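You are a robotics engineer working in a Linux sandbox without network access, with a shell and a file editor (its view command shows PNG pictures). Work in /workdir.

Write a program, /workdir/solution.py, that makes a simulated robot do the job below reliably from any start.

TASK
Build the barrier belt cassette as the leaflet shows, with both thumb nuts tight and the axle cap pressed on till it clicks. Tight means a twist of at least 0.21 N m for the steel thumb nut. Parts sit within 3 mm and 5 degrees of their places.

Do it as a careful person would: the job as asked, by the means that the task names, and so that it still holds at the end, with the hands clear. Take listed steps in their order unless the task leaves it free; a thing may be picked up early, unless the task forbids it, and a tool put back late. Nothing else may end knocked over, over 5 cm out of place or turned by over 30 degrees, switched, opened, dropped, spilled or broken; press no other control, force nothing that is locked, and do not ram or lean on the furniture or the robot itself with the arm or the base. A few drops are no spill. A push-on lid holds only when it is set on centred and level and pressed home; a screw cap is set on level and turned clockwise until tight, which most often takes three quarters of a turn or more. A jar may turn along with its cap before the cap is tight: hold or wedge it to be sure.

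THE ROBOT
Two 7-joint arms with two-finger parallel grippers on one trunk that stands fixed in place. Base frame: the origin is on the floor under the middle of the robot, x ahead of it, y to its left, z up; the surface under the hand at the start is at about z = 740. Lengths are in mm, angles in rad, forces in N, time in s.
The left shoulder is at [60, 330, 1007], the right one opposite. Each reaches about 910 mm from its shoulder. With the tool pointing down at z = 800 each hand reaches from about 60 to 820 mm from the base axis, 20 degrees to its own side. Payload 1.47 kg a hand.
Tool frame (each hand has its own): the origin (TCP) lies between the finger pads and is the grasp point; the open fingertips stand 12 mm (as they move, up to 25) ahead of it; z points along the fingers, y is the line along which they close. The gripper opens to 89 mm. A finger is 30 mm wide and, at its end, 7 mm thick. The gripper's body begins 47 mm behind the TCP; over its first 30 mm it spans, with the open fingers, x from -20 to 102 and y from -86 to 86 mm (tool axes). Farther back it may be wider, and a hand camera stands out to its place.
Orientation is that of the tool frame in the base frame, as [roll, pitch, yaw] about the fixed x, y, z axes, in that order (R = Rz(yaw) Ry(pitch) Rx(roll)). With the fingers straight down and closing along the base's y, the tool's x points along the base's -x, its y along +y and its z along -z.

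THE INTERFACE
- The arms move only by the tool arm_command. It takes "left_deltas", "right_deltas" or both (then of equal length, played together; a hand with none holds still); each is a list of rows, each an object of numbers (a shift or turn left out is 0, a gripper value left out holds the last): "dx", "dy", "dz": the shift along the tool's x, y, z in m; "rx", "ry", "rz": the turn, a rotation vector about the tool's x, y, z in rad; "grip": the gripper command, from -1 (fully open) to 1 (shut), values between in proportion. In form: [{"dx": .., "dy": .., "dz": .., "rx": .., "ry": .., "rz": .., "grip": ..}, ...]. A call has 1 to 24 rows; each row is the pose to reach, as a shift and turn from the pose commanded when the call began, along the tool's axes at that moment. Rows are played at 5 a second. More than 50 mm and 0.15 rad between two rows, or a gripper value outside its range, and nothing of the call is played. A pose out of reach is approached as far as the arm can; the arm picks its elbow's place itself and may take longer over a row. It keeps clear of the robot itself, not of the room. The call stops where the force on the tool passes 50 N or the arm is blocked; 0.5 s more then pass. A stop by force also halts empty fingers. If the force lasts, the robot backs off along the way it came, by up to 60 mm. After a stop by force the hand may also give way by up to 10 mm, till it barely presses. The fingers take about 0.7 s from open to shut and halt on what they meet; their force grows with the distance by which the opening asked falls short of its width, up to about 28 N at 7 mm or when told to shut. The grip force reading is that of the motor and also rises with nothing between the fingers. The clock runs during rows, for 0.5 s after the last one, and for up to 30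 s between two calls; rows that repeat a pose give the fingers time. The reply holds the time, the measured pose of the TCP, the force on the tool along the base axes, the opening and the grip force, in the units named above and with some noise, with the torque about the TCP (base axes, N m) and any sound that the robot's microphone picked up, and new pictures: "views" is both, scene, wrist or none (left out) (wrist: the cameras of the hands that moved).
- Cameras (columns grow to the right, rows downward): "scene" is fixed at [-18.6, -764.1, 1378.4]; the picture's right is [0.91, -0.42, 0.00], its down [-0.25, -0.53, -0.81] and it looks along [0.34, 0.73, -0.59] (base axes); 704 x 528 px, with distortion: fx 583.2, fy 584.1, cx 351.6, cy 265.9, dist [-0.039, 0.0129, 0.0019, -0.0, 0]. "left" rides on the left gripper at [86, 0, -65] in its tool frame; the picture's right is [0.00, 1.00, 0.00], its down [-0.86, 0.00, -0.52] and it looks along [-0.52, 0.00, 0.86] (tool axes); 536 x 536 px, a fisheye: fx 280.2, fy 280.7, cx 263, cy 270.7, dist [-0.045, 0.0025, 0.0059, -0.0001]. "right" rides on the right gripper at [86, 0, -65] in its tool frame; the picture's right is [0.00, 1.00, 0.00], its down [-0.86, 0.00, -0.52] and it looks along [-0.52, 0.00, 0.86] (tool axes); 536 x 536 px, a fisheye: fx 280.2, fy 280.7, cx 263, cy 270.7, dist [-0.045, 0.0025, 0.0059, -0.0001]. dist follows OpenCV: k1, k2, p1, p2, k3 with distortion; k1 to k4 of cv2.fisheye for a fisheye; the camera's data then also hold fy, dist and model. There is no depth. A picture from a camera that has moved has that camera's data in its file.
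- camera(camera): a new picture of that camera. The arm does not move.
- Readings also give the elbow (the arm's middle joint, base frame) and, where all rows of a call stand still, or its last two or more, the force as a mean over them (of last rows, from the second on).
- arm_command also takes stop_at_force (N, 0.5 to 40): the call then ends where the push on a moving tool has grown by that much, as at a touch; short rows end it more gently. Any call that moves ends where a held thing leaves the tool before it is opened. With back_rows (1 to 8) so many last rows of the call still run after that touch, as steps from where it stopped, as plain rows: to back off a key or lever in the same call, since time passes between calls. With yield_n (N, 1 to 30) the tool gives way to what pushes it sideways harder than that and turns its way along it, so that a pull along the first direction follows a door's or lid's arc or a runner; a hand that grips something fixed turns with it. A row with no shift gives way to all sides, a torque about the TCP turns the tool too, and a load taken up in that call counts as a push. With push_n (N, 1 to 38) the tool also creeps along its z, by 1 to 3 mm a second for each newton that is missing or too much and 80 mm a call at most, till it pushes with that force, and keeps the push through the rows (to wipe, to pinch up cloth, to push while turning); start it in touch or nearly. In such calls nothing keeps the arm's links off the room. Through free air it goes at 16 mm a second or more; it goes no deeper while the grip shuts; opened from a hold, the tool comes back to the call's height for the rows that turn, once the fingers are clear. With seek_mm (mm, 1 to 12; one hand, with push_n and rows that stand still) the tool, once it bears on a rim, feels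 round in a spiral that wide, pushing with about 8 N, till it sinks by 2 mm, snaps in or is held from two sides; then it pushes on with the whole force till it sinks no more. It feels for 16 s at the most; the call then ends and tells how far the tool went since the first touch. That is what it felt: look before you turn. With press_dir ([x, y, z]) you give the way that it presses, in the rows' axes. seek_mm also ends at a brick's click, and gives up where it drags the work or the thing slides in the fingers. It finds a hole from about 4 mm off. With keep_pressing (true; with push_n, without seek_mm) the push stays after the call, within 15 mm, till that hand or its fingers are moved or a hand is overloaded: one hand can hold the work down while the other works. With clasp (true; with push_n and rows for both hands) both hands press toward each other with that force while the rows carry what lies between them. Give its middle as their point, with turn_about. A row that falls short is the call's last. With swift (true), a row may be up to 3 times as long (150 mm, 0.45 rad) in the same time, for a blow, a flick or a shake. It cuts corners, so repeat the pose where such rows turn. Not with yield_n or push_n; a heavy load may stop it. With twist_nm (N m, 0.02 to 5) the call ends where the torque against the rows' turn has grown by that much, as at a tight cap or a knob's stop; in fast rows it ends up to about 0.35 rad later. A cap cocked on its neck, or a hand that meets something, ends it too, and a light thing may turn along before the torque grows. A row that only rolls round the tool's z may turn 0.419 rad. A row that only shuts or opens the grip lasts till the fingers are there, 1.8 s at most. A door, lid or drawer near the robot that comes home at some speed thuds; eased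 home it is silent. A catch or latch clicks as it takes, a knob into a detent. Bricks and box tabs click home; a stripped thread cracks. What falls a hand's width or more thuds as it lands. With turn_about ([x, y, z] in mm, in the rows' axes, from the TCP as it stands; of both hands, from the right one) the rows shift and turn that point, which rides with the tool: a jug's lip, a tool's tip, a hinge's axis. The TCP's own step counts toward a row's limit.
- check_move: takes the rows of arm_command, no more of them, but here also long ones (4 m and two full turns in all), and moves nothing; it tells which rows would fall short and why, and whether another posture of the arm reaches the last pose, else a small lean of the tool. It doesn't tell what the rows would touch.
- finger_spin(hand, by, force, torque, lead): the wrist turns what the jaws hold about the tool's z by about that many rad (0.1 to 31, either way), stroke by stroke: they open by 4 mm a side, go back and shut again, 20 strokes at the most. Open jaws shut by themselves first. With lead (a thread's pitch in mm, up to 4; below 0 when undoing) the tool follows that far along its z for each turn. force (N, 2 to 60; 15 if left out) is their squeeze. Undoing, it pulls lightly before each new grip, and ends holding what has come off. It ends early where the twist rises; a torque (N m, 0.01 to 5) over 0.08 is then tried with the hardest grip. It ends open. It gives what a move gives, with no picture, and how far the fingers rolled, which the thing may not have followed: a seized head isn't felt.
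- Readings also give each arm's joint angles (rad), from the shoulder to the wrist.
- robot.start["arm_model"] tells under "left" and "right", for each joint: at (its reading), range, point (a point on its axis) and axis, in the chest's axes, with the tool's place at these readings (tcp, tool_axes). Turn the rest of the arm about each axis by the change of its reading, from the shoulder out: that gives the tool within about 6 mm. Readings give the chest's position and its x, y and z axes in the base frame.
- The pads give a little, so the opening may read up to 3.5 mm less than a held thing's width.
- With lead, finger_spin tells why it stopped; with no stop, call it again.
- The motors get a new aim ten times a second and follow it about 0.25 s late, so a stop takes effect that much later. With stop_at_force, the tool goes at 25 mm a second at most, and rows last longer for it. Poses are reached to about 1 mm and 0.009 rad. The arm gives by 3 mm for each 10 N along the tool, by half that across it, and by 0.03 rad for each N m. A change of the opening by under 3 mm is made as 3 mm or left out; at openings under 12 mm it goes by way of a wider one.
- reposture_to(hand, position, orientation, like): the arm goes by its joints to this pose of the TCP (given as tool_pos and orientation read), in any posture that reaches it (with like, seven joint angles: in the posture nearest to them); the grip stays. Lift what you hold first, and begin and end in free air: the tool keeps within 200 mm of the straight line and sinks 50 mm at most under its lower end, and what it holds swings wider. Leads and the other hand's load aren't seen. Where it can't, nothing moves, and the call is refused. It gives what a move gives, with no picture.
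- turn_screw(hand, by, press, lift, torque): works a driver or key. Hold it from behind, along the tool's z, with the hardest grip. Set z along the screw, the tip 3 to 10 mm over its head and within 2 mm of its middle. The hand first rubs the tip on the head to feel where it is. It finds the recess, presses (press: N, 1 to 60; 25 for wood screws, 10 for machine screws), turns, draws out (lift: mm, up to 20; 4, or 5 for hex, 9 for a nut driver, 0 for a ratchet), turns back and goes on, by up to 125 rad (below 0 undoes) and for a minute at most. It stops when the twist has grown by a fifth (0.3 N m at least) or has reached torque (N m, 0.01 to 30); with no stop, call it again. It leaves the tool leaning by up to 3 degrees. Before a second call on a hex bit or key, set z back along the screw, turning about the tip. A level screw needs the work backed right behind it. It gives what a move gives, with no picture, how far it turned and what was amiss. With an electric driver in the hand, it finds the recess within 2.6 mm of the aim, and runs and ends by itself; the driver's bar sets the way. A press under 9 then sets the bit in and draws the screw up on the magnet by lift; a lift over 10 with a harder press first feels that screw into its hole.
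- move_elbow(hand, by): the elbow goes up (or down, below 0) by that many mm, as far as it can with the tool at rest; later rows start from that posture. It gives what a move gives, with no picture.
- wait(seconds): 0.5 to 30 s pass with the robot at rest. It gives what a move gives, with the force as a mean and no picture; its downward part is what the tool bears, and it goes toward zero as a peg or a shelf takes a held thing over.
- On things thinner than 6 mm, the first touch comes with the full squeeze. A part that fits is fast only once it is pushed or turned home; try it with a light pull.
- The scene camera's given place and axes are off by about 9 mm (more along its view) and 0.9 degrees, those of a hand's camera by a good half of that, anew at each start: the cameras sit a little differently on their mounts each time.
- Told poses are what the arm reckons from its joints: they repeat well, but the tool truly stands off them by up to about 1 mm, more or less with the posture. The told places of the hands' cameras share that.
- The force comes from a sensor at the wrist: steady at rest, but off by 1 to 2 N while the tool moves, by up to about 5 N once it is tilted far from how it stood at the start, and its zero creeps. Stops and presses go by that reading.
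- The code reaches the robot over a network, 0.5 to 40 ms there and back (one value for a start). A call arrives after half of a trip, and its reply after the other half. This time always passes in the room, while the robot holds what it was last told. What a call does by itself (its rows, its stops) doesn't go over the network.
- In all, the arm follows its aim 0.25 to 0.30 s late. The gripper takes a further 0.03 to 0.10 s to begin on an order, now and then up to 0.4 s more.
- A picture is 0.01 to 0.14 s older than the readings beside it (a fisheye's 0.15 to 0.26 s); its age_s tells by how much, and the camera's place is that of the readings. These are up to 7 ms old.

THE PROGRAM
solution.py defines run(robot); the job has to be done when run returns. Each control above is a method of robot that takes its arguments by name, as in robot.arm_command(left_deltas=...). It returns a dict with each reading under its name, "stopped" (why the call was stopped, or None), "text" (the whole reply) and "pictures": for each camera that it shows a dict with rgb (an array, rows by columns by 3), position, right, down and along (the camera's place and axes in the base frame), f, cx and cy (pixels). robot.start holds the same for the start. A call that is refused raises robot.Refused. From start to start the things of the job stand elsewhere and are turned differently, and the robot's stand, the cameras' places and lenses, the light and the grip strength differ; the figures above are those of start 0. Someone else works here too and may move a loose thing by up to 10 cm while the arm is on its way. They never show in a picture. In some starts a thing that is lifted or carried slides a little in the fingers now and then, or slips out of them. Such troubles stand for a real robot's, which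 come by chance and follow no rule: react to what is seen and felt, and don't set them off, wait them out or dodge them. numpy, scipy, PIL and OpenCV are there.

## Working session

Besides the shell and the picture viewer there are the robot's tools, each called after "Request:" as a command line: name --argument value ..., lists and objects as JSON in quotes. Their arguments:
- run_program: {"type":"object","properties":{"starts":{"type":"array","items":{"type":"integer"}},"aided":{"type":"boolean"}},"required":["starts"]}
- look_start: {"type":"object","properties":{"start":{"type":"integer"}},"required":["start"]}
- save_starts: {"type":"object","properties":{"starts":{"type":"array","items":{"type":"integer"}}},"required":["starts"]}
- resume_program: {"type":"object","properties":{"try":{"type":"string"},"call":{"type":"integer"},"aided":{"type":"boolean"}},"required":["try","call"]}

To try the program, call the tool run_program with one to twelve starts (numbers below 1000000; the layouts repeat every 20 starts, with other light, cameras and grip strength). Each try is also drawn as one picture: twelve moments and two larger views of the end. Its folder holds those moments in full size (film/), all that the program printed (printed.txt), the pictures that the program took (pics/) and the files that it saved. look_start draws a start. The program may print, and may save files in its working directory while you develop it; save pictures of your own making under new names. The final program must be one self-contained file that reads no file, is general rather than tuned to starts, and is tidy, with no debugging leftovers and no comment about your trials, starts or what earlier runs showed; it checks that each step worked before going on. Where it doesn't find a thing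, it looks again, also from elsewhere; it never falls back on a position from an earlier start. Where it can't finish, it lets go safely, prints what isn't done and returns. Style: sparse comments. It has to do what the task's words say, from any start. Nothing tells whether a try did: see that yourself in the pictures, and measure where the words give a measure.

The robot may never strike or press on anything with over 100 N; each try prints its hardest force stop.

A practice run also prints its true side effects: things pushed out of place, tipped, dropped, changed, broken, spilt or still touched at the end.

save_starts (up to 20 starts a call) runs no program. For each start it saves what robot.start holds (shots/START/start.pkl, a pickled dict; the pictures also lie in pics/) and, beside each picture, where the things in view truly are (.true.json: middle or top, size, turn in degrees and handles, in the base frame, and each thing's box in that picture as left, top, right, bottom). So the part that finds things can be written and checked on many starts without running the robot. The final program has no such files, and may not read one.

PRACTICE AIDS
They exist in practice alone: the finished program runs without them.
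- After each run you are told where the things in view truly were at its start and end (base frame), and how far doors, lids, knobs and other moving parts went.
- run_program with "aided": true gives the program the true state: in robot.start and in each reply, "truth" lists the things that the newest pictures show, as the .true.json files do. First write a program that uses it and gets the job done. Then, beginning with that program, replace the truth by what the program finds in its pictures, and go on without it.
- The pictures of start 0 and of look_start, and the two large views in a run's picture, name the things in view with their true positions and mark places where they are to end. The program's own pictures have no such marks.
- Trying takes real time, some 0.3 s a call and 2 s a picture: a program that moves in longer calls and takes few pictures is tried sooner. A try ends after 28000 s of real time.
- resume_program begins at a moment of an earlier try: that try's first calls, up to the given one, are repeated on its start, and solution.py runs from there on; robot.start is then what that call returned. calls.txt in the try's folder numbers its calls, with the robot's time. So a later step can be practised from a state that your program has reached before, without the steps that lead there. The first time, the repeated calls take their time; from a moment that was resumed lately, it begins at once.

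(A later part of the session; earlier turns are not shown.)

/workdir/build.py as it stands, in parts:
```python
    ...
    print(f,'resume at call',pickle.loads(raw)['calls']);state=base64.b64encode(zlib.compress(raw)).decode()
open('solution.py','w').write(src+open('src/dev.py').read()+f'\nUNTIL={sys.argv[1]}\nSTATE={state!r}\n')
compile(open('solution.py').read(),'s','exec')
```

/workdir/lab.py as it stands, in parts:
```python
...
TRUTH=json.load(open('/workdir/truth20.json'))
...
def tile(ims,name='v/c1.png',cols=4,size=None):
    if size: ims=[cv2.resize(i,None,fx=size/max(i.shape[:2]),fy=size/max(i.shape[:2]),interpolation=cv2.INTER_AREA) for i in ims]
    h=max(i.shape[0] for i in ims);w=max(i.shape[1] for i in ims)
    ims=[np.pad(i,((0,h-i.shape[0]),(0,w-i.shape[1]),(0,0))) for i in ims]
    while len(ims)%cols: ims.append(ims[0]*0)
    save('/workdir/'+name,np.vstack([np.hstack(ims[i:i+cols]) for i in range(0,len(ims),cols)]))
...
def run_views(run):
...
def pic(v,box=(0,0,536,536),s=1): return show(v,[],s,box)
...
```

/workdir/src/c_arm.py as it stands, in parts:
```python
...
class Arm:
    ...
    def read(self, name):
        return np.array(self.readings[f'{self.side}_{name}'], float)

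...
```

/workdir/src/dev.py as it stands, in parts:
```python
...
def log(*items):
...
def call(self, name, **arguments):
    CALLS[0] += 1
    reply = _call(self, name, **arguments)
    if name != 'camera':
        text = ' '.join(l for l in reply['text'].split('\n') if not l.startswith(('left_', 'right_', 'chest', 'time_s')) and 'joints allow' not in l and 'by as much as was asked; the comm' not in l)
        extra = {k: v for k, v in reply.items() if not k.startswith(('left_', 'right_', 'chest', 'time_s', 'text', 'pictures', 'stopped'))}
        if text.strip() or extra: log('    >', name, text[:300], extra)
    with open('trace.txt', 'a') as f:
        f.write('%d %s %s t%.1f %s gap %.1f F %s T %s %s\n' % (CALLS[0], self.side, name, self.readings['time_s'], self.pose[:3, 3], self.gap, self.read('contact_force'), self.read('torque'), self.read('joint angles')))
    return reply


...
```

```bash
cd /workdir; for s in 1 2 4 10; do echo == $s; cut -c1-260 runs/014_start$s/log.txt; done; cat lab.py
```

```text
== 1
[4]     > arm_command  {"right joints allow a turn about the tool's z of": [2.967, -5.934]}
[7]     > arm_command  {"right joints allow a turn about the tool's z of": [1.396, -4.538]}
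[10]     > arm_command  {"right joints allow a turn about the tool's z of": [1.047, -5.236]}
[13]     > arm_command  {"right joints allow a turn about the tool's z of": [0.873, -5.411]}
[15]     > arm_command  {"right joints allow a turn about the tool's z of": [4.014, -2.269]}
[16]     > arm_command  {"right joints allow a turn about the tool's z of": [5.585, -1.047]}
[18]     > arm_command  {"right joints allow a turn about the tool's z of": [3.84, -2.269]}
[20]     > arm_command  {"right joints allow a turn about the tool's z of": [2.269, -3.84]}
[22]     > arm_command  {"right joints allow a turn about the tool's z of": [1.047, -5.585]}
[23] calibrated right [ 4.2   5.4  -1.4  -0.12  0.72  0.65] (503.6 40.1 0.0 @-166.6) 0.66
[24]     > arm_command  {"right joints allow a turn about the tool's z of": [1.047, -5.411]}
[27]     > arm_command  {"left joints allow a turn about the tool's z of": [6.283, -2.443]}
[30]     > arm_command  {"left joints allow a turn about the tool's z of": [4.887, -1.222]}
[33]     > arm_command  {"left joints allow a turn about the tool's z of": [5.236, -0.873]}
[35]     > arm_command  {"left joints allow a turn about the tool's z of": [2.094, -4.189]}
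[36]     > arm_command  {"left joints allow a turn about the tool's z of": [0.873, -5.411]}
[38]     > arm_command  {"left joints allow a turn about the tool's z of": [2.269, -3.84]}
[40]     > arm_command  {"left joints allow a turn about the tool's z of": [3.84, -2.269]}
[42]     > arm_command  {"left joints allow a turn about the tool's z of": [5.76, -0.873]}
[43] calibrated left [ 0.5  -1.91  4.26 -0.29 -0.05 -0.05] (503.8 39.7 0.0 @-165.9) 0.76
[43] 0 pad right (307.3 -381.1 0.0 @160.5) rolls [204.69 185.29] 69.20
[44]     > arm_command  {"left joints allow a turn about the tool's z of": [5.411, -0.873]}
[47]     > arm_command  {"right joints allow a turn about the tool's z of": [4.712, -3.665]}
[48]   follow (306.9 -379.8 -0.0 @161.0) 0.87 1.00
[49]     > arm_command  {"right joints allow a turn about the tool's z of": [2.618, -3.316]}
[50]   follow (306.0 -380.6 -0.1 @162.0) 0.67 1.00
[51]     > arm_command  {"right joints allow a turn about the tool's z of": [0.698, -3.316]}
[52]     > arm_command  {"right joints allow a turn about the tool's z of": [0.698, -3.316]}
[52]   gripped 23.00 [ 0.   0.1 -0.7]
[53]     > arm_command  {"right joints allow a turn about the tool's z of": [2.618, -3.316]}
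[54]     > arm_command  {"right joints allow a turn about the tool's z of": [4.712, -3.665]}
[55]     > arm_command  {"right joints allow a turn about the tool's z of": [3.142, -2.793]}
[56]   held [-0.24 -0.71  0.44  0.03 -0.2   0.95] 0.65
[56]   base (503.4 38.9 -0.4 @-166.7) 0.76 (503.4 38.9 -0.4 @-166.7) 0.76
[57]     > arm_command  {"right joints allow a turn about the tool's z of": [3.142, -3.665]}
[58]     > arm_command  {"right joints allow a turn about the tool's z of": [3.84, -3.665]}
[59]     > arm_command  {"right joints allow a turn about the tool's z of": [3.84, -3.665]}
[60]     > arm_command  {"right joints allow a turn about the tool's z of": [3.84, -3.665]}
[61]     > arm_command  {"right joints allow a turn about the tool's z of": [3.84, -3.665]}
[61]   enter 0 0 False 14.96 [-0.32 -0.2   0.55] [-0.01 -0.02  0.  ]
[62]     > arm_command  {"right joints allow a turn about the tool's z of": [3.84, -3.665]}
[63]     > arm_command  {"right joints allow a turn about the tool's z of": [3.84, -3.665]}
[63]   enter 0.64 0.64 False 14.96 [0.04 0.36 0.1 ] [0.05 0.   0.02]
[64]     > arm_command  {"right joints allow a turn about the tool's z of": [3.84, -3.665]}
[65]     > arm_command  {"right joints allow a turn about the tool's z of": [3.84, -3.665]}
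[65]   enter -0.64 0.64 False 15.13 [-0.23 -0.27  0.48] [0.   0.   0.01]
[66]     > arm_command  {"right joints allow a turn about the tool's z of": [3.84, -3.665]}
[67]     > arm_command  {"right joints allow a turn about the tool's z of": [3.84, -3.665]}
[67]   enter -0.64 -0.64 False 15.85 [0.2  0.16 0.44] [-0.02  0.04  0.  ]
[68]     > arm_command  {"right joints allow a turn about the tool's z of": [3.84, -3.665]}
[69]     > arm_command  {"right joints allow a turn about the tool's z of": [3.84, -3.665]}
[69]   enter 0.64 -0.64 False 15.27 [0.1  0.37 0.52] [0.   0.01 0.01]
[70]     > arm_command  {"right joints allow a turn about the tool's z of": [3.84, -3.665]}
[71]     > arm_command  {"right joints allow a turn about the tool's z of": [3.84, -3.665]}
[71]   enter 1.27 1.27 False 14.76 [0.21 0.07 0.04] [ 0.01 -0.03  0.01]
[72]     > arm_command  {"right joints allow a turn about the tool's z of": [3.84, -3.665]}
[73]     > arm_command  {"right joints allow a turn about the tool's z of": [3.84, -3.665]}
[73]   enter -1.27 1.27 False 16.26 [-0.14  0.14 -0.03] [-0.02  0.    0.01]
[74]     > arm_command  {"right joints allow a turn about the tool's z of": [3.84, -3.665]}
[75]     > arm_command  {"right joints allow a turn about the tool's z of": [3.84, -3.665]}
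[75]   enter -1.27 -1.27 False 15.75 [-0.56  0.09  1.01] [ 0.01 -0.01  0.  ]
[76]     > arm_command  {"right joints allow a turn about the tool's z of": [3.84, -3.665]}
[77]     > arm_command  {"right joints allow a turn about the tool's z of": [3.84, -3.665]}
[77]   enter 1.27 -1.27 False 15.65 [0.09 0.23 0.62] [0.01 0.01 0.01]
[77]   TROUBLE it does not go in (477.4 32.2 50.2 @-134.0) 23.00 [ 0.3  0.  -0.6]
[78] Traceback (most recent call last):
  File "solution.py", line 1115, in run
    job.do(job.bench.todo[0])
    ~~~~~~^^^^^^^^^^^^^^^^^^^
  File "solution.py", line 1024, in do
    self.fit_part(move)
    ~~~~~~~~~~~~~^^^^^^
  File "solution.py", line 1009, in fit_part
    self.lower(move)
    ~~~~~~~~~~^^^^^^
  File "solution.py", line 958, in lower
    raise Failed('it does not go in')
<run_path>.Failed: it does not go in

== 2
[4]     > arm_command  {"right joints allow a turn about the tool's z of": [2.967, -5.934]}
[7]     > arm_command  {"right joints allow a turn about the tool's z of": [1.396, -4.538]}
[10]     > arm_command  {"right joints allow a turn about the tool's z of": [1.047, -5.236]}
[13]     > arm_command  {"right joints allow a turn about the tool's z of": [0.873, -5.411]}
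[15]     > arm_command  {"right joints allow a turn about the tool's z of": [4.189, -2.967]}
[16]     > arm_command  {"right joints allow a turn about the tool's z of": [5.411, -1.745]}
[18]     > arm_command  {"right joints allow a turn about the tool's z of": [5.236, -3.491]}
[20]     > arm_command  {"right joints allow a turn about the tool's z of": [3.142, -5.061]}
[22]     > arm_command  {"right joints allow a turn about the tool's z of": [1.571, -5.411]}
[23] calibrated right [-0.04  1.74 -8.32 -0.74 -0.55 -0.57] (343.0 -159.9 0.0 @-63.0) 0.64
[24]     > arm_command  {"right joints allow a turn about the tool's z of": [1.92, -5.411]}
[27]     > arm_command  {"left joints allow a turn about the tool's z of": [6.283, -2.443]}
[30]     > arm_command  {"left joints allow a turn about the tool's z of": [4.887, -1.222]}
[33]     > arm_command  {"left joints allow a turn about the tool's z of": [5.236, -0.873]}
[35]     > arm_command  {"left joints allow a turn about the tool's z of": [2.618, -3.665]}
[36]     > arm_command  {"left joints allow a turn about the tool's z of": [1.047, -5.411]}
[38]     > arm_command  {"left joints allow a turn about the tool's z of": [2.967, -3.84]}
[40]     > arm_command  {"left joints allow a turn about the tool's z of": [3.84, -2.269]}
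[42]     > arm_command  {"left joints allow a turn about the tool's z of": [5.76, -0.873]}
[43] calibrated left [ 3.28  4.47  0.67 -0.65  0.25  0.51] (343.2 -159.8 0.0 @-63.9) 0.68
[43] 0 pad right (477.3 -194.7 0.0 @-83.6) rolls [290.81 301.85] 70.20
[44]     > arm_command  {"left joints allow a turn about the tool's z of": [5.585, -0.873]}
[47]     > arm_command  {"right joints allow a turn about the tool's z of": [5.061, -0.873]}
[48]   follow (477.3 -194.0 -0.0 @-84.6) 0.92 1.00
[49]     > arm_command  {"right joints allow a turn about the tool's z of": [5.76, -1.745]}
[50]   follow (476.9 -194.5 -0.1 @-86.0) 0.77 1.00
[51]     > arm_command  {"right joints allow a turn about the tool's z of": [5.76, -1.745]}
[52]     > arm_command  {"right joints allow a turn about the tool's z of": [5.76, -1.745]}
[52]   gripped 23.00 [ 0.1 -0.3  0.4]
[53]     > arm_command  {"right joints allow a turn about the tool's z of": [5.76, -1.047]}
[54]     > arm_command  {"right joints allow a turn about the tool's z of": [5.061, -0.873]}
[55]     > arm_command  {"right joints allow a turn about the tool's z of": [5.411, -0.698]}
[56]   held [-0.44  0.55  0.31 -0.03 -0.1   0.98] 0.57
[56]   base (343.5 -159.6 -0.2 @-63.1) 0.73 (343.5 -159.6 -0.2 @-63.1) 0.74
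[57]     > arm_command  {"right joints allow a turn about the tool's z of": [6.283, -0.698]}
[58]     > arm_command  {"right joints allow a turn about the tool's z of": [5.411, -0.524]}
[59]     > arm_command  {"right joints allow a turn about the tool's z of": [5.411, -0.524]}
[60]     > arm_command  {"right joints allow a turn about the tool's z of": [5.411, -0.524]}
[61]     > arm_command  {"right joints allow a turn about the tool's z of": [5.411, -0.524]}
[61]   enter 0 0 False 15.27 [-0.11 -0.13 -0.43] [0.02 0.   0.  ]
[62]     > arm_command  {"right joints allow a turn about the tool's z of": [5.411, -0.524]}
[63]     > arm_command  {"right joints allow a turn about the tool's z of": [5.411, -0.524]}
[63]   enter 0.64 0.64 False 15.78 [ 0.17 -0.48 -0.97] [ 0.04 -0.02 -0.01]
[64]     > arm_command  {"right joints allow a turn about the tool's z of": [5.411, -0.524]}
[65]     > arm_command  {"right joints allow a turn about the tool's z of": [5.411, -0.524]}
[65]   enter -0.64 0.64 False 15.56 [-0.26 -0.71 -0.75] [0.04 0.02 0.01]
[66]     > arm_command  {"right joints allow a turn about the tool's z of": [5.411, -0.524]}
[67]     > arm_command  {"right joints allow a turn about the tool's z of": [5.411, -0.524]}
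[67]   enter -0.64 -0.64 False 14.78 [-0.36 -0.34 -0.37] [ 0.04  0.02 -0.01]
[68]     > arm_command  {"right joints allow a turn about the tool's z of": [5.411, -0.524]}
[69]     > arm_command  {"right joints allow a turn about the tool's z of": [5.411, -0.524]}
[69]   enter 0.64 -0.64 True 12.07 [ 0.49 -0.93 -3.24] [ 0.08  0.09 -0.01]
[70]     > arm_command  {"right joints allow a turn about the tool's z of": [5.411, -0.524]}
[71]     > arm_command  {"right joints allow a turn about the tool's z of": [6.109, -0.698]}
[72]     > arm_command  {"right joints allow a turn about the tool's z of": [6.283, -0.698]}
[73]   base (343.2 -159.5 0.1 @-63.1) 0.89 (343.2 -159.5 0.1 @-63.1) 0.90
[73]   seated (0.1 0.1 -0.5 @0.6) 0.79 1.00
[73] 1 pad right (308.9 -286.8 0.0 @124.6) rolls [262.54  48.15] 124.40
[74]     > arm_command  {"right joints allow a turn about the tool's z of": [6.283, -0.873]}
[76]     > arm_command  {"right joints allow a turn about the tool's z of": [5.934, -2.793]}
[77]   follow (310.7 -285.3 -0.0 @126.0) 0.92 1.00
[78]     > arm_command  {"right joints allow a turn about the tool's z of": [3.665, -2.269]}
[79]   follow (310.3 -285.6 -0.1 @128.6) 0.90 1.00
[80]     > arm_command  {"right joints allow a turn about the tool's z of": [3.84, -2.094]}
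[81]     > arm_command  {"right joints allow a turn about the tool's z of": [3.84, -2.094]}
[81]   gripped 23.00 [ 0.2 -0.4  0.5]
[82]     > arm_command  {"right joints allow a turn about the tool's z of": [4.363, -2.094]}
[83]     > arm_command  {"right joints allow a turn about the tool's z of": [5.934, -2.618]}
[84]     > arm_command  {"right joints allow a turn about the tool's z of": [0.349, -5.061]}
[85]     > arm_command  {"right joints allow a turn about the tool's z of": [0.349, -5.236]}
[86]   held [-0.38  0.48  0.45 -0.03 -0.16  0.65] 0.59
[86]   base (342.8 -160.4 0.0 @-63.1) 0.77 (342.8 -160.3 0.0 @-63.1) 0.80
[87]     > arm_command  {"right joints allow a turn about the tool's z of": [0.0, -5.236]}
[88]     > arm_command  {"right joints allow a turn about the tool's z of": [0.349, -5.411]}
[88]   TROUBLE the way down is blocked (331.8 -134.8 79.0 @84.7) 23.00 [0.2 0.6 1.2]
[89] Traceback (most recent call last):
  File "solution.py", line 1115, in run
    job.do(job.bench.todo[0])
    ~~~~~~^^^^^^^^^^^^^^^^^^^
  File "solution.py", line 1024, in do
    self.fit_part(move)
    ~~~~~~~~~~~~~^^^^^^
  File "solution.py", line 1009, in fit_part
    self.lower(move)
    ~~~~~~~~~~^^^^^^
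  File "solution.py", line 947, in lower
    raise Failed('the way down is blocked')
<run_path>.Failed: the way down is blocked

== 4
[4]     > arm_command  {"right joints allow a turn about the tool's z of": [2.967, -5.934]}
[7]     > arm_command  {"right joints allow a turn about the tool's z of": [1.396, -4.538]}
[10]     > arm_command  {"right joints allow a turn about the tool's z of": [1.047, -5.236]}
[13]     > arm_command  {"right joints allow a turn about the tool's z of": [0.873, -5.411]}
[15]     > arm_command  {"right joints allow a turn about the tool's z of": [3.665, -2.269]}
[16]     > arm_command  {"right joints allow a turn about the tool's z of": [5.236, -0.873]}
[18]     > arm_command  {"right joints allow a turn about the tool's z of": [3.84, -2.269]}
[20]     > arm_command  {"right joints allow a turn about the tool's z of": [2.269, -3.84]}
[22]     > arm_command  {"right joints allow a turn about the tool's z of": [0.698, -5.236]}
[23] calibrated right [-3.31  2.84  1.23  0.04  0.37  0.19] (355.5 40.5 0.0 @-87.7) 0.73
[24]     > arm_command  {"right joints allow a turn about the tool's z of": [0.698, -5.236]}
[27]     > arm_command  {"left joints allow a turn about the tool's z of": [6.283, -2.443]}
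[30]     > arm_command  {"left joints allow a turn about the tool's z of": [4.887, -1.222]}
[33]     > arm_command  {"left joints allow a turn about the tool's z of": [5.236, -0.873]}
[35]     > arm_command  {"left joints allow a turn about the tool's z of": [2.094, -3.84]}
[36]     > arm_command  {"left joints allow a turn about the tool's z of": [0.698, -5.236]}
[38]     > arm_command  {"left joints allow a turn about the tool's z of": [3.142, -4.712]}
[40]     > arm_command  {"left joints allow a turn about the tool's z of": [4.014, -2.967]}
[42]     > arm_command  {"left joints allow a turn about the tool's z of": [5.236, -0.873]}
[43] calibrated left [ 1.12 -5.81  6.83 -0.83  0.68 -0.3 ] (354.8 39.9 0.0 @-87.7) 0.82
[43] 0 pad right (260.6 -139.9 0.0 @-164.4) rolls [184.31 255.39] 70.20
[44]     > arm_command  {"left joints allow a turn about the tool's z of": [5.236, -0.873]}
[47]     > arm_command  {"right joints allow a turn about the tool's z of": [4.014, -4.014]}
[48]   follow (261.7 -138.1 -0.0 @-162.7) 1.00 1.00
[49]     > arm_command  {"right joints allow a turn about the tool's z of": [1.92, -3.665]}
< truncated lines 197-224 >
...ol's z of": [4.712, -2.094]}
[74]   follow (210.3 -85.8 -0.1 @8.9) 0.59 1.00
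[75]     > arm_command  {"left joints allow a turn about the tool's z of": [4.712, -2.793]}
[76]     > arm_command  {"left joints allow a turn about the tool's z of": [4.712, -2.793]}
[76]   gripped 23.10 [-0.2 -0.3 -0.4]
[77]     > arm_command  {"left joints allow a turn about the tool's z of": [4.189, -2.094]}
[78]     > arm_command  {"left joints allow a turn about the tool's z of": [4.014, -2.094]}
[79]     > arm_command  {"left joints allow a turn about the tool's z of": [2.443, -4.538]}
[80]   held [ 0.3   1.19  0.62 -0.09  0.11 -0.6 ] 0.63
[80]   base (354.5 40.7 0.0 @-87.7) 0.85 (354.5 40.7 -0.1 @-87.6) 0.86
[81]     > arm_command  {"left joints allow a turn about the tool's z of": [2.443, -4.538]}
[82]     > arm_command  {"left joints allow a turn about the tool's z of": [1.222, -5.411]}
[83]     > arm_command  {"left joints allow a turn about the tool's z of": [1.222, -5.411]}
[84]     > arm_command  {"left joints allow a turn about the tool's z of": [1.222, -5.411]}
[85]     > arm_command  {"left joints allow a turn about the tool's z of": [1.222, -5.411]}
[85]   enter 0 0 False 15.40 [ 0.03  0.22 -0.09] [ 0.01 -0.02  0.  ]
[86]     > arm_command  {"left joints allow a turn about the tool's z of": [1.222, -5.411]}
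[87]     > arm_command  {"left joints allow a turn about the tool's z of": [1.222, -5.411]}
[87]   enter 0.64 0.64 False 15.10 [-0.3   0.07 -0.05] [ 0.01 -0.02  0.  ]
[88]     > arm_command  {"left joints allow a turn about the tool's z of": [1.222, -5.411]}
[89]     > arm_command  {"left joints allow a turn about the tool's z of": [1.222, -5.411]}
[89]   enter -0.64 0.64 False 12.79 [ 0.29 -0.5   0.75] [-0.01 -0.06  0.01]
[90]     > arm_command  {"left joints allow a turn about the tool's z of": [1.222, -5.411]}
[91]     > arm_command  {"left joints allow a turn about the tool's z of": [2.443, -4.538]}
[92]     > arm_command  {"left joints allow a turn about the tool's z of": [2.443, -4.538]}
[93]   base (354.2 40.9 0.2 @-87.6) 0.78 (354.2 40.9 0.2 @-87.6) 0.77
[93]   seated (0.5 -0.0 -0.2 @-0.2) 0.85 1.00
[93] 2 bush right (471.1 -201.4 0.0 @90.0) rolls [ 72.63 220.83] 159.20
[94]     > arm_command  {"left joints allow a turn about the tool's z of": [2.618, -4.538]}
[97]     > arm_command  {"right joints allow a turn about the tool's z of": [1.222, -4.887]}
[98]   follow (470.0 -202.7 -0.0 @90.0) 0.97 1.00
[99]     > arm_command  {"right joints allow a turn about the tool's z of": [1.222, -5.585]}
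[100]   follow (470.2 -202.4 0.1 @90.0) 0.91 1.00
[101]     > arm_command  {"right joints allow a turn about the tool's z of": [1.92, -5.76]}
[102]     > arm_command  {"right joints allow a turn about the tool's z of": [1.92, -5.76]}
[102]   gripped 22.90 [ 0.3 -0.4 -0.5]
[103]     > arm_command  {"right joints allow a turn about the tool's z of": [1.222, -5.061]}
[104]     > arm_command  {"right joints allow a turn about the tool's z of": [1.222, -4.887]}
[105]     > arm_command  {"right joints allow a turn about the tool's z of": [3.84, -2.269]}
[106]     > arm_command  {"right joints allow a turn about the tool's z of": [3.84, -2.269]}
[107]   held [-0.81  0.43 -0.36 -0.02 -0.34  0.  ] 0.69
[107]   base (355.4 40.7 0.1 @-87.7) 0.79 (355.4 40.7 0.0 @-87.7) 0.88
[108]     > arm_command  {"right joints allow a turn about the tool's z of": [3.665, -2.269]}
[109]     > arm_command  {"right joints allow a turn about the tool's z of": [3.665, -2.269]}
[110]     > arm_command  {"right joints allow a turn about the tool's z of": [3.665, -2.269]}
[111]     > arm_command  {"right joints allow a turn about the tool's z of": [3.665, -2.269]}
[111]   enter 0 0 True 130.62 [-0.41  0.28  0.4 ] [0.06 0.04 0.  ]
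[112]     > arm_command  {"right joints allow a turn about the tool's z of": [3.84, -2.443]}
[113]     > arm_command  {"right joints allow a turn about the tool's z of": [3.84, -2.443]}
[113]   lowered True 66.02 65.08 [-0.3  -0.01  0.6 ]
[114]     > arm_command  {"right joints allow a turn about the tool's z of": [3.84, -2.443]}
[115]     > arm_command  {"right joints allow a turn about the tool's z of": [3.665, -2.269]}
[116]   base (356.2 40.8 0.3 @-87.7) 0.76 (356.2 40.8 0.3 @-87.8) 0.79
[116]   seated (-0.0 -0.0 -0.4 @0.0) 0.96 1.00
[116] 3 drum right (367.2 -143.3 0.0 @105.0) rolls [ 73.71 235.86] 197.80
[117]     > arm_command  {"right joints allow a turn about the tool's z of": [3.665, -2.269]}
[119]     > arm_command  {"right joints allow a turn about the tool's z of": [2.094, -5.061]}
[120]   follow (367.7 -141.3 -0.0 @105.0) 1.00 1.00
[121]     > arm_command  {"right joints allow a turn about the tool's z of": [1.047, -4.887]}
[122]   follow (367.4 -141.1 0.3 @105.0) 0.90 1.00
[123]     > arm_command  {"right joints allow a turn about the tool's z of": [1.047, -5.76]}
[124]     > arm_command  {"right joints allow a turn about the tool's z of": [1.047, -5.76]}
[124]   gripped 53.60 [ 0.  -0.4 -0.3]
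[125]     > arm_command  {"right joints allow a turn about the tool's z of": [1.222, -4.887]}
[126]     > arm_command  {"right joints allow a turn about the tool's z of": [2.094, -5.061]}
[127]     > arm_command heard: thud stopped in row 11 (right hand): the held thing left the tool; the commanded pose is now the measured one {"right joints allow a turn about the tool's z of": [2.618, -3.665], 'heard': 'thud'}
[127]   TROUBLE it did not get to the cassette (373.0 -95.3 191.7 @-178.8) 0.00 [ 0.3 -0.5 -0.4]
[129]     > arm_command  {"right joints allow a turn about the tool's z of": [2.618, -3.665]}
[131]     > arm_command  {"right joints allow a turn about the tool's z of": [1.396, -5.934]}
[132]   base (354.8 39.6 0.1 @-87.8) 0.68 (354.9 39.5 0.0 @-87.8) 0.72
[132]   looked over [('drum', array([360., -63.]), 2.2), ('cap', array([449., -96.]), 1.8), ('bush', array([549., -27.]), 1.3)]
[132] Traceback (most recent call last):
  File "solution.py", line 1115, in run
    job.do(job.bench.todo[0])
    ~~~~~~^^^^^^^^^^^^^^^^^^^
  File "solution.py", line 1024, in do
    self.fit_part(move)
    ~~~~~~~~~~~~~^^^^^^
  File "solution.py", line 1008, in fit_part
    self.take_aim(move)
    ~~~~~~~~~~~~~^^^^^^
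  File "solution.py", line 935, in take_aim
    raise Failed('it did not get to the cassette')
<run_path>.Failed: it did not get to the cassette

== 10
[4]     > arm_command  {"right joints allow a turn about the tool's z of": [2.967, -5.934]}
[7]     > arm_command  {"right joints allow a turn about the tool's z of": [1.396, -4.538]}
[10]     > arm_command  {"right joints allow a turn about the tool's z of": [1.047, -5.236]}
[13]     > arm_command  {"right joints allow a turn about the tool's z of": [0.873, -5.411]}
[15]     > arm_command  {"right joints allow a turn about the tool's z of": [3.84, -2.094]}
[16]     > arm_command  {"right joints allow a turn about the tool's z of": [5.236, -0.873]}
[18]     > arm_command  {"right joints allow a turn about the tool's z of": [3.84, -2.269]}
[20]     > arm_command  {"right joints allow a turn about the tool's z of": [2.269, -3.84]}
[22]     > arm_command  {"right joints allow a turn about the tool's z of": [0.698, -5.236]}
[23] calibrated right [ 3.2   3.49  6.38 -0.32  0.15  0.19] (388.5 0.0 0.0 @-89.1) 0.77
[24]     > arm_command  {"right joints allow a turn about the tool's z of": [0.698, -5.236]}
[27]     > arm_command  {"left joints allow a turn about the tool's z of": [6.283, -2.443]}
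[30]     > arm_command  {"left joints allow a turn about the tool's z of": [4.887, -1.222]}
[33]     > arm_command  {"left joints allow a turn about the tool's z of": [5.236, -0.873]}
[35]     > arm_command  {"left joints allow a turn about the tool's z of": [2.269, -3.84]}
[36]     > arm_command  {"left joints allow a turn about the tool's z of": [0.873, -5.236]}
[38]     > arm_command  {"left joints allow a turn about the tool's z of": [2.269, -3.84]}
[40]     > arm_command  {"left joints allow a turn about the tool's z of": [3.84, -2.967]}
[42]     > arm_command  {"left joints allow a turn about the tool's z of": [5.934, -0.698]}
[43] calibrated left [-1.68  1.6  -0.08  0.46  0.38  0.22] (387.3 -0.1 0.0 @-89.4) 0.71
[43] 0 pad right (491.7 -67.8 0.0 @-73.1) rolls [287.98 260.08] 67.10
[44]     > arm_command  {"left joints allow a turn about the tool's z of": [5.236, -0.698]}
[47]     > arm_command  {"right joints allow a turn about the tool's z of": [5.061, -1.047]}
[48]   follow (491.3 -67.3 -0.0 @-73.1) 1.00 1.00
[49]     > arm_command  {"right joints allow a turn about the tool's z of": [5.585, -1.745]}
[50]   follow (490.9 -68.1 -0.1 @-73.3) 0.74 1.00
[51]     > arm_command  {"right joints allow a turn about the tool's z of": [5.585, -1.745]}
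[52]     > arm_command  {"right joints allow a turn about the tool's z of": [5.585, -1.745]}
[52]   gripped 23.20 [-0.1  0.1  0.3]
[53]     > arm_command  {"right joints allow a turn about the tool's z of": [5.585, -1.047]}
[54]     > arm_command  {"right joints allow a turn about the tool's z of": [5.236, -1.047]}
[55]     > arm_command  {"right joints allow a turn about the tool's z of": [4.538, -1.396]}
[56]   held [-0.35 -0.14  0.86 -0.   -0.37  0.15] 0.56
[56]   base (388.5 -0.0 0.1 @-89.1) 0.81 (388.6 -0.0 0.1 @-89.1) 0.81
[57]     > arm_command  {"right joints allow a turn about the tool's z of": [4.538, -1.396]}
[58]     > arm_command  {"right joints allow a turn about the tool's z of": [4.887, -1.396]}
[59]     > arm_command  {"right joints allow a turn about the tool's z of": [5.236, -1.396]}
[60]     > arm_command  {"right joints allow a turn about the tool's z of": [5.236, -1.396]}
[61]     > arm_command  {"right joints allow a turn about the tool's z of": [5.236, -1.396]}
[61]   enter 0 0 True 11.02 [ 0.13  0.05 -0.89] [0.01 0.02 0.01]
[62]     > arm_command  {"right joints allow a turn about the tool's z of": [5.236, -1.396]}
[63]     > arm_command  {"right joints allow a turn about the tool's z of": [4.712, -1.396]}
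[64]     > arm_command  {"right joints allow a turn about the tool's z of": [4.538, -1.396]}
[65]   base (388.3 -0.0 0.5 @-89.1) 0.90 (388.3 0.0 0.6 @-89.1) 0.91
[65]   seated (-0.2 0.3 -1.2 @-0.0) 0.92 1.00
[65] 1 pad right (236.8 -287.0 0.0 @-148.1) rolls [231.24  75.25] 110.40
[66]     > arm_command  {"right joints allow a turn about the tool's z of": [4.538, -1.396]}
[68]     > arm_command  {"right joints allow a turn about the tool's z of": [2.443, -1.92]}
[69]   follow (236.0 -285.5 -0.0 @-148.0) 1.00 1.00
[70]     > arm_command right hand out of reach, approached as far as the arm can: row 4 (row 4: joint 2, 4 at its end (1 is at the shoulder); short by 21.0 mm and 0.0 rad) {'right hand out of reach, approached as far as the arm can': 'row 4 (row 4: joint 2, 4 
[70]   TROUBLE the way to it is blocked (237.3 -289.8 72.7 @-116.0) 40.80 [-0.3 -0.3  0.1]
[72]     > arm_command  {"right joints allow a turn about the tool's z of": [5.061, -3.491]}
[74]     > arm_command  {"right joints allow a turn about the tool's z of": [2.094, -6.283]}
[75]   base (387.2 -2.5 0.5 @-89.1) 0.68 (387.2 -2.8 0.6 @-89.1) 0.68
[75]   looked over [('pad', array([ 236., -286.]), 2.4), ('panel', array([ 374., -357.]), 2.3), ('panel', array([ 393., -403.]), 2.2), ('panel', array([ 354., -311.]), 1.9)]
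[75] Traceback (most recent call last):
  File "solution.py", line 1115, in run
    job.do(job.bench.todo[0])
    ~~~~~~^^^^^^^^^^^^^^^^^^^
  File "solution.py", line 1024, in do
    self.fit_part(move)
    ~~~~~~~~~~~~~^^^^^^
  File "solution.py", line 1007, in fit_part
    self.pick(move)
    ~~~~~~~~~^^^^^^
  File "solution.py", line 904, in pick
    raise Failed('the way to it is blocked')
<run_path>.Failed: the way to it is blocked

import glob,os,json,time,pickle
exec(''.join(open(f'/workdir/src/{n}.py').read() for n in ('a_core','b_shapes','b_vision','c_arm','d_bench')))
from geo import save
TRUTH=json.load(open('/workdir/truth20.json'))
NOM=shift(86,0,-65);NOM[:3,:3]=Rotation.from_matrix(np.array([[0,1,0],[-.8548,0,-.5189],[-.5189,0,.8548]]).T).as_matrix()
class FakeArm:
    def __init__(s,side): s.side=side;s.mount=np.eye(4);s.gap=88.8;s.pose=np.eye(4)
def views(folder,gap=88.8):
    arms={k:FakeArm(k) for k in ('left','right')};out={'left':[],'right':[]}
    for f in sorted(glob.glob(folder+'/pics/*.png')):
        n=os.path.basename(f)[:-4];side=n.split('_')[1]
        if side=='scene' or n.startswith('000'): continue
        p=json.load(open(f[:-4]+'.json'));p['rgb']=cv2.imread(f)[...,::-1]
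        v=View(p,arms[side]);v.hand=v.told@inverse(NOM);v.name=n;out[side].append(v)
    return out
def truth(start,name): return [flat(t['centre'][0],t['centre'][1],deg(t['yaw']),t['foot_top_z'][0]-740) for t in TRUTH[str(start%20)] if t['name'].endswith(name)]
def show(v,things,s=3,box=None,pad=12):
    P=[]
    for shape,pose in things:
        e=shape.edges(carry(inverse(pose),v.eye[:3,3]));p=carry(pose,e[:,:3]);P.append(v.project(p[v.shows(p,things)]))
    uv=np.vstack(P) if P else np.zeros((0,2))
    if box is None: box=np.r_[np.maximum(uv.min(0)-pad,0),np.minimum(uv.max(0)+pad,535)].astype(int)
    box=np.array(box)
    im=cv2.resize(v.image[box[1]:box[3],box[0]:box[2]].clip(0,255).astype(np.uint8),None,fx=s,fy=s,interpolation=cv2.INTER_CUBIC)
    for p in uv: cv2.circle(im,tuple(int(a) for a in ((p-box[:2]+.5)*s-.5)*16),16,(255,0,255),-1,cv2.LINE_AA,4)
    return im
def tile(ims,name='v/c1.png',cols=4,size=None):
    if size: ims=[cv2.resize(i,None,fx=size/max(i.shape[:2]),fy=size/max(i.shape[:2]),interpolation=cv2.INTER_AREA) for i in ims]
    h=max(i.shape[0] for i in ims);w=max(i.shape[1] for i in ims)
    ims=[np.pad(i,((0,h-i.shape[0]),(0,w-i.shape[1]),(0,0))) for i in ims]
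    while len(ims)%cols: ims.append(ims[0]*0)
    save('/workdir/'+name,np.vstack([np.hstack(ims[i:i+cols]) for i in range(0,len(ims),cols)]))
np.set_printoptions(precision=2,suppress=True,linewidth=160)
def run_views(run):
    folder=glob.glob(f'/workdir/runs/{run}*')[0]
    meta=[eval(l) for l in open(folder+'/views.txt')]
    files=[f for f in sorted(glob.glob(folder+'/pics/*.png')) if not os.path.basename(f).startswith('000')][-len(meta):]
    out={}
    for (call,side,gap,pose,mount),f in zip(meta,files):
        a=FakeArm(side);a.gap=gap;a.pose=np.array(pose);a.mount=np.array(mount)
        p=json.load(open(f[:-4]+'.json'));p['rgb']=cv2.imread(f)[...,::-1]
        try: out[call]=View(p,a)
        except Failed: print('no table',call)
    return out
def pic(v,box=(0,0,536,536),s=1): return show(v,[],s,box)
def built(n):
    b=SHAPES['base']
    for st in STEPS[:n]: b=b+SHAPES[st.kind].moved(st.seat)
    return b
def ringfit(vs,x,y,r,z,solid):
    sh=Shape([solid],[ring(r,z,24)])
    pl=lambda v: shift(x+v[0],y+v[1],v[2])@np.diag([1+v[3]/r,1+v[3]/r,1,1])
    val,sup=fit([Sighting(v,sh,pl) for v in vs],(2,2,2,1),(2,1.5,1.5,1.5))
    print('   r %.2f z %.2f at %.2f %.2f'%(r+val[3],z+val[2],x+val[0],y+val[1]),sup)
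```

View /workdir/start0/pics/000_scene.png

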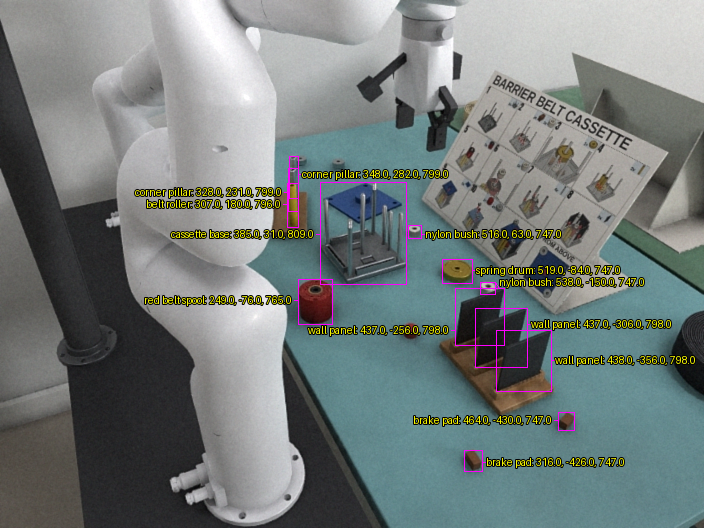

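```bash
cd /workdir; python3 - <<'E'
import re
s=open('src/dev.py').read()
s=s.replace("'text', 'pictures', 'stopped'))}","'text', 'pictures', 'stopped', 'left ', 'right '))}")
s=s.replace("and 'by as much as was asked; the comm' not in l)","and 'by as much as was asked; the comm' not in l)")
open('src/dev.py','w').write(s)
E
cat > lg <<'E'
#!/bin/bash
for d in runs/$1*; do echo "== $d"; grep -v "^\[[0-9]*\]     > arm_command  {" $d/log.txt | grep -v '^ \|^Traceback' | cut -c1-${2:-170}; done
E
chmod +x lg; ./lg 014_start4 | sed -n 4,18p
cat > t10.py <<'E'
from lab import *
for s in (1,2,4,10):
    print(s,[(t['name'],t['centre'],t['yaw']) for t in TRUTH[str(s)] if 'pad' in t['name'] or 'base' in t['name']])
V=run_views('014_start1')
tile([pic(V[c],(163,200,363,400),3) for c in (50,56,78)]+[pic(V[78],s=1.1)],cols=2)
E
python3 t10.py; sed -n 57,78p runs/014_start1/trace.txt | cut -c1-130; cat shots/1/pics/*scene*.true.json | head -c 700
```

```text
[43] 0 pad right (260.6 -139.9 0.0 @-164.4) rolls [184.31 255.39] 70.20
[48]   follow (261.7 -138.1 -0.0 @-162.7) 1.00 1.00
[50]   follow (260.9 -138.4 -0.1 @-162.6) 0.72 1.00
[52]   gripped 23.10 [ 0.4 -0.5 -0.4]
[56]   held [-0.52  0.64  0.62 -0.03 -0.27 -0.5 ] 0.66
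[56]   base (355.4 40.6 -0.1 @-87.8) 0.82 (355.4 40.6 -0.1 @-87.8) 0.82
[61]   enter 0 0 False 14.53 [-0.21 -0.25  0.07] [ 0.03 -0.01  0.  ]
[63]   enter 0.64 0.64 False 13.63 [-0.56 -0.25 -0.  ] [0.06 0.02 0.  ]
[67]   base (355.9 40.9 0.6 @-87.8) 0.86 (355.9 40.9 0.7 @-87.8) 0.87
[67]   seated (-0.3 -0.0 -2.0 @-0.1) 0.82 1.00
[67] 1 pad left (211.3 -87.2 0.0 @9.4) rolls [226.81 100.54] 117.10
[72]   follow (210.7 -86.6 -0.0 @9.5) 0.92 1.00
[74]   follow (210.3 -85.8 -0.1 @8.9) 0.59 1.00
[76]   gripped 23.10 [-0.2 -0.3 -0.4]
[80]   held [ 0.3   1.19  0.62 -0.09  0.11 -0.6 ] 0.63
1 [('cassette base', [504.0, 40.0, 809.0], -166.0), ('brake pad', [308.0, -381.0, 747.0], -19.0), ('brake pad', [549.0, -134.0, 747.0], -134.0)]
2 [('cassette base', [343.0, -160.0, 809.0], -63.0), ('brake pad', [310.0, -286.0, 747.0], -53.0), ('brake pad', [477.0, -195.0, 747.0], 93.0)]
4 [('cassette base', [356.0, 41.0, 809.0], -88.0), ('brake pad', [261.0, -138.0, 747.0], 16.0), ('brake pad', [212.0, -85.0, 747.0], -170.0)]
10 [('cassette base', [388.0, 0.0, 809.0], -89.0), ('brake pad', [491.0, -67.0, 747.0], -74.0), ('brake pad', [236.0, -286.0, 747.0], 31.0)]
57 right arm_command t95.9 [477.7  30.1 179.3] gap 23.0 F [-0.2  0.  -0.7] T [ 0.01 -0.05  0.  ] [ 0.07  0.24  0.66  2.01 -0.14  0
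58 right arm_command t101.2 [477.8  30.   63.6] gap 23.0 F [ 0.   0.2 -0.8] T [-0.01 -0.02  0.  ] [ 0.18  0.45  0.52  2.09 -0.35  
59 right arm_command t102.4 [477.4  30.1  54.5] gap 23.0 F [ 0.4  0.2 -0.8] T [-0.01  0.05  0.01] [ 0.2   0.47  0.5   2.09 -0.36  
60 right arm_command t103.3 [477.4  29.8  53.4] gap 23.0 F [ 0.2  0.  -0.8] T [0.01 0.02 0.02] [ 0.2   0.47  0.5   2.09 -0.37  0.4
61 right arm_command t105.1 [477.1  30.   49.5] gap 23.0 F [-0.3  0.  -0.6] T [-0.01 -0.02  0.  ] [ 0.18  0.49  0.52  2.09 -0.4   
62 right arm_command t106.0 [477.3  29.8  52.8] gap 23.0 F [ 0.2  0.1 -0.7] T [ 0.   -0.01  0.  ] [ 0.18  0.48  0.52  2.09 -0.39  
63 right arm_command t107.9 [477.   30.   49.5] gap 23.0 F [ 0.3 -0.2 -0.1] T [0.05 0.   0.02] [ 0.18  0.49  0.52  2.09 -0.4   0.4
64 right arm_command t108.8 [478.4  30.4  52.7] gap 23.0 F [ 0.  -0.1 -1.1] T [ 0.03 -0.02  0.  ] [ 0.18  0.48  0.52  2.09 -0.39  
65 right arm_command t110.4 [477.8  29.9  49.7] gap 23.0 F [-0.3  0.1 -0.5] T [0.   0.   0.01] [ 0.18  0.49  0.52  2.08 -0.39  0.4
66 right arm_command t111.3 [478.3  30.7  53.2] gap 23.0 F [ 0.3 -0.1 -0.9] T [0.04 0.01 0.01] [ 0.18  0.48  0.52  2.09 -0.39  0.4
67 right arm_command t112.9 [478.7  31.1  50.4] gap 23.0 F [ 0.3  0.1 -0.4] T [-0.02  0.04  0.  ] [ 0.19  0.49  0.51  2.08 -0.4   
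68 right arm_command t113.8 [475.8  31.   52.2] gap 23.0 F [ 0.2  0.1 -1.1] T [0.01 0.01 0.01] [ 0.18  0.48  0.52  2.09 -0.39  0.4
69 right arm_command t115.7 [476.3  30.8  49.8] gap 23.0 F [ 0.4 -0.1 -0.5] T [0.   0.01 0.01] [ 0.19  0.49  0.51  2.09 -0.4   0.4
70 right arm_command t116.6 [476.5  29.3  52. ] gap 23.0 F [ 0.3  0.1 -0.8] T [0.01 0.02 0.01] [ 0.18  0.48  0.52  2.1  -0.39  0.4
71 right arm_command t118.5 [476.8  29.9  49.3] gap 23.0 F [0.2 0.1 0. ] T [ 0.01 -0.03  0.01] [ 0.19  0.49  0.51  2.09 -0.4   0.4
72 right arm_command t119.4 [479.3  29.6  53.1] gap 23.0 F [ 0.  -0.1 -0.9] T [ 0.03 -0.03  0.  ] [ 0.19  0.48  0.51  2.08 -0.39  
73 right arm_command t121.2 [479.8  29.9  50.8] gap 23.0 F [ 0.  -0.2  0. ] T [-0.02  0.    0.01] [ 0.18  0.49  0.51  2.08 -0.39  
74 right arm_command t122.1 [478.1  31.7  52.3] gap 23.0 F [-0.8 -0.9 -1.2] T [0.   0.07 0.  ] [ 0.19  0.49  0.52  2.08 -0.39  0.4
75 right arm_command t123.5 [478.2  31.6  50.3] gap 23.0 F [-0.2 -0.3 -1.1] T [ 0.01 -0.01  0.  ] [ 0.19  0.49  0.52  2.08 -0.39  
76 right arm_command t124.5 [476.   31.6  52.1] gap 23.0 F [ 0.   0.1 -1.1] T [ 0.01 -0.02  0.  ] [ 0.19  0.48  0.52  2.09 -0.38  
77 right arm_command t126.3 [477.4  32.2  50.2] gap 23.0 F [ 0.3  0.  -0.6] T [0.01 0.01 0.01] [ 0.2   0.49  0.51  2.08 -0.39  0.4
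78 right camera t126.3 [477.4  32.2  50.2] gap 23.0 F [ 0.3  0.  -0.6] T [0.01 0.01 0.01] [ 0.2   0.49  0.51  2.08 -0.39  0.46  0.
{"time_s": 0.0, "things": [{"name": "cassette base", "centre": [504.0, 40.0, 809.0], "size": [120.0, 120.0, 138.0], "yaw": -166.0, "tilt": 0, "foot_top_z": [740.0, 878.0], "box": [277, 201, 372, 287]}, {"name": "nylon bush", "centre": [239.0, -336.0, 747.0], "size": [24.0, 23.0, 14.0], "yaw": 25.0, "tilt": 0, "foot_top_z": [740.0, 754.0], "box": [238, 419, 263, 444]}, {"name": "nylon bush", "centre": [509.0, -246.0, 747.0], "size": [24.0, 23.0, 14.0], "yaw": -115.0, "tilt": 0, "foot_top_z": [740.0, 754.0], "box": [413, 337, 432, 354]}, {"name": "spring drum", "centre": [251.0, -124.0, 747.0], "size": [54.0, 53.0, 14.0], "yaw": -134.0, "tilt": 0, "foot_top_z": [740.0, 754.0], "box": [179, 334
```

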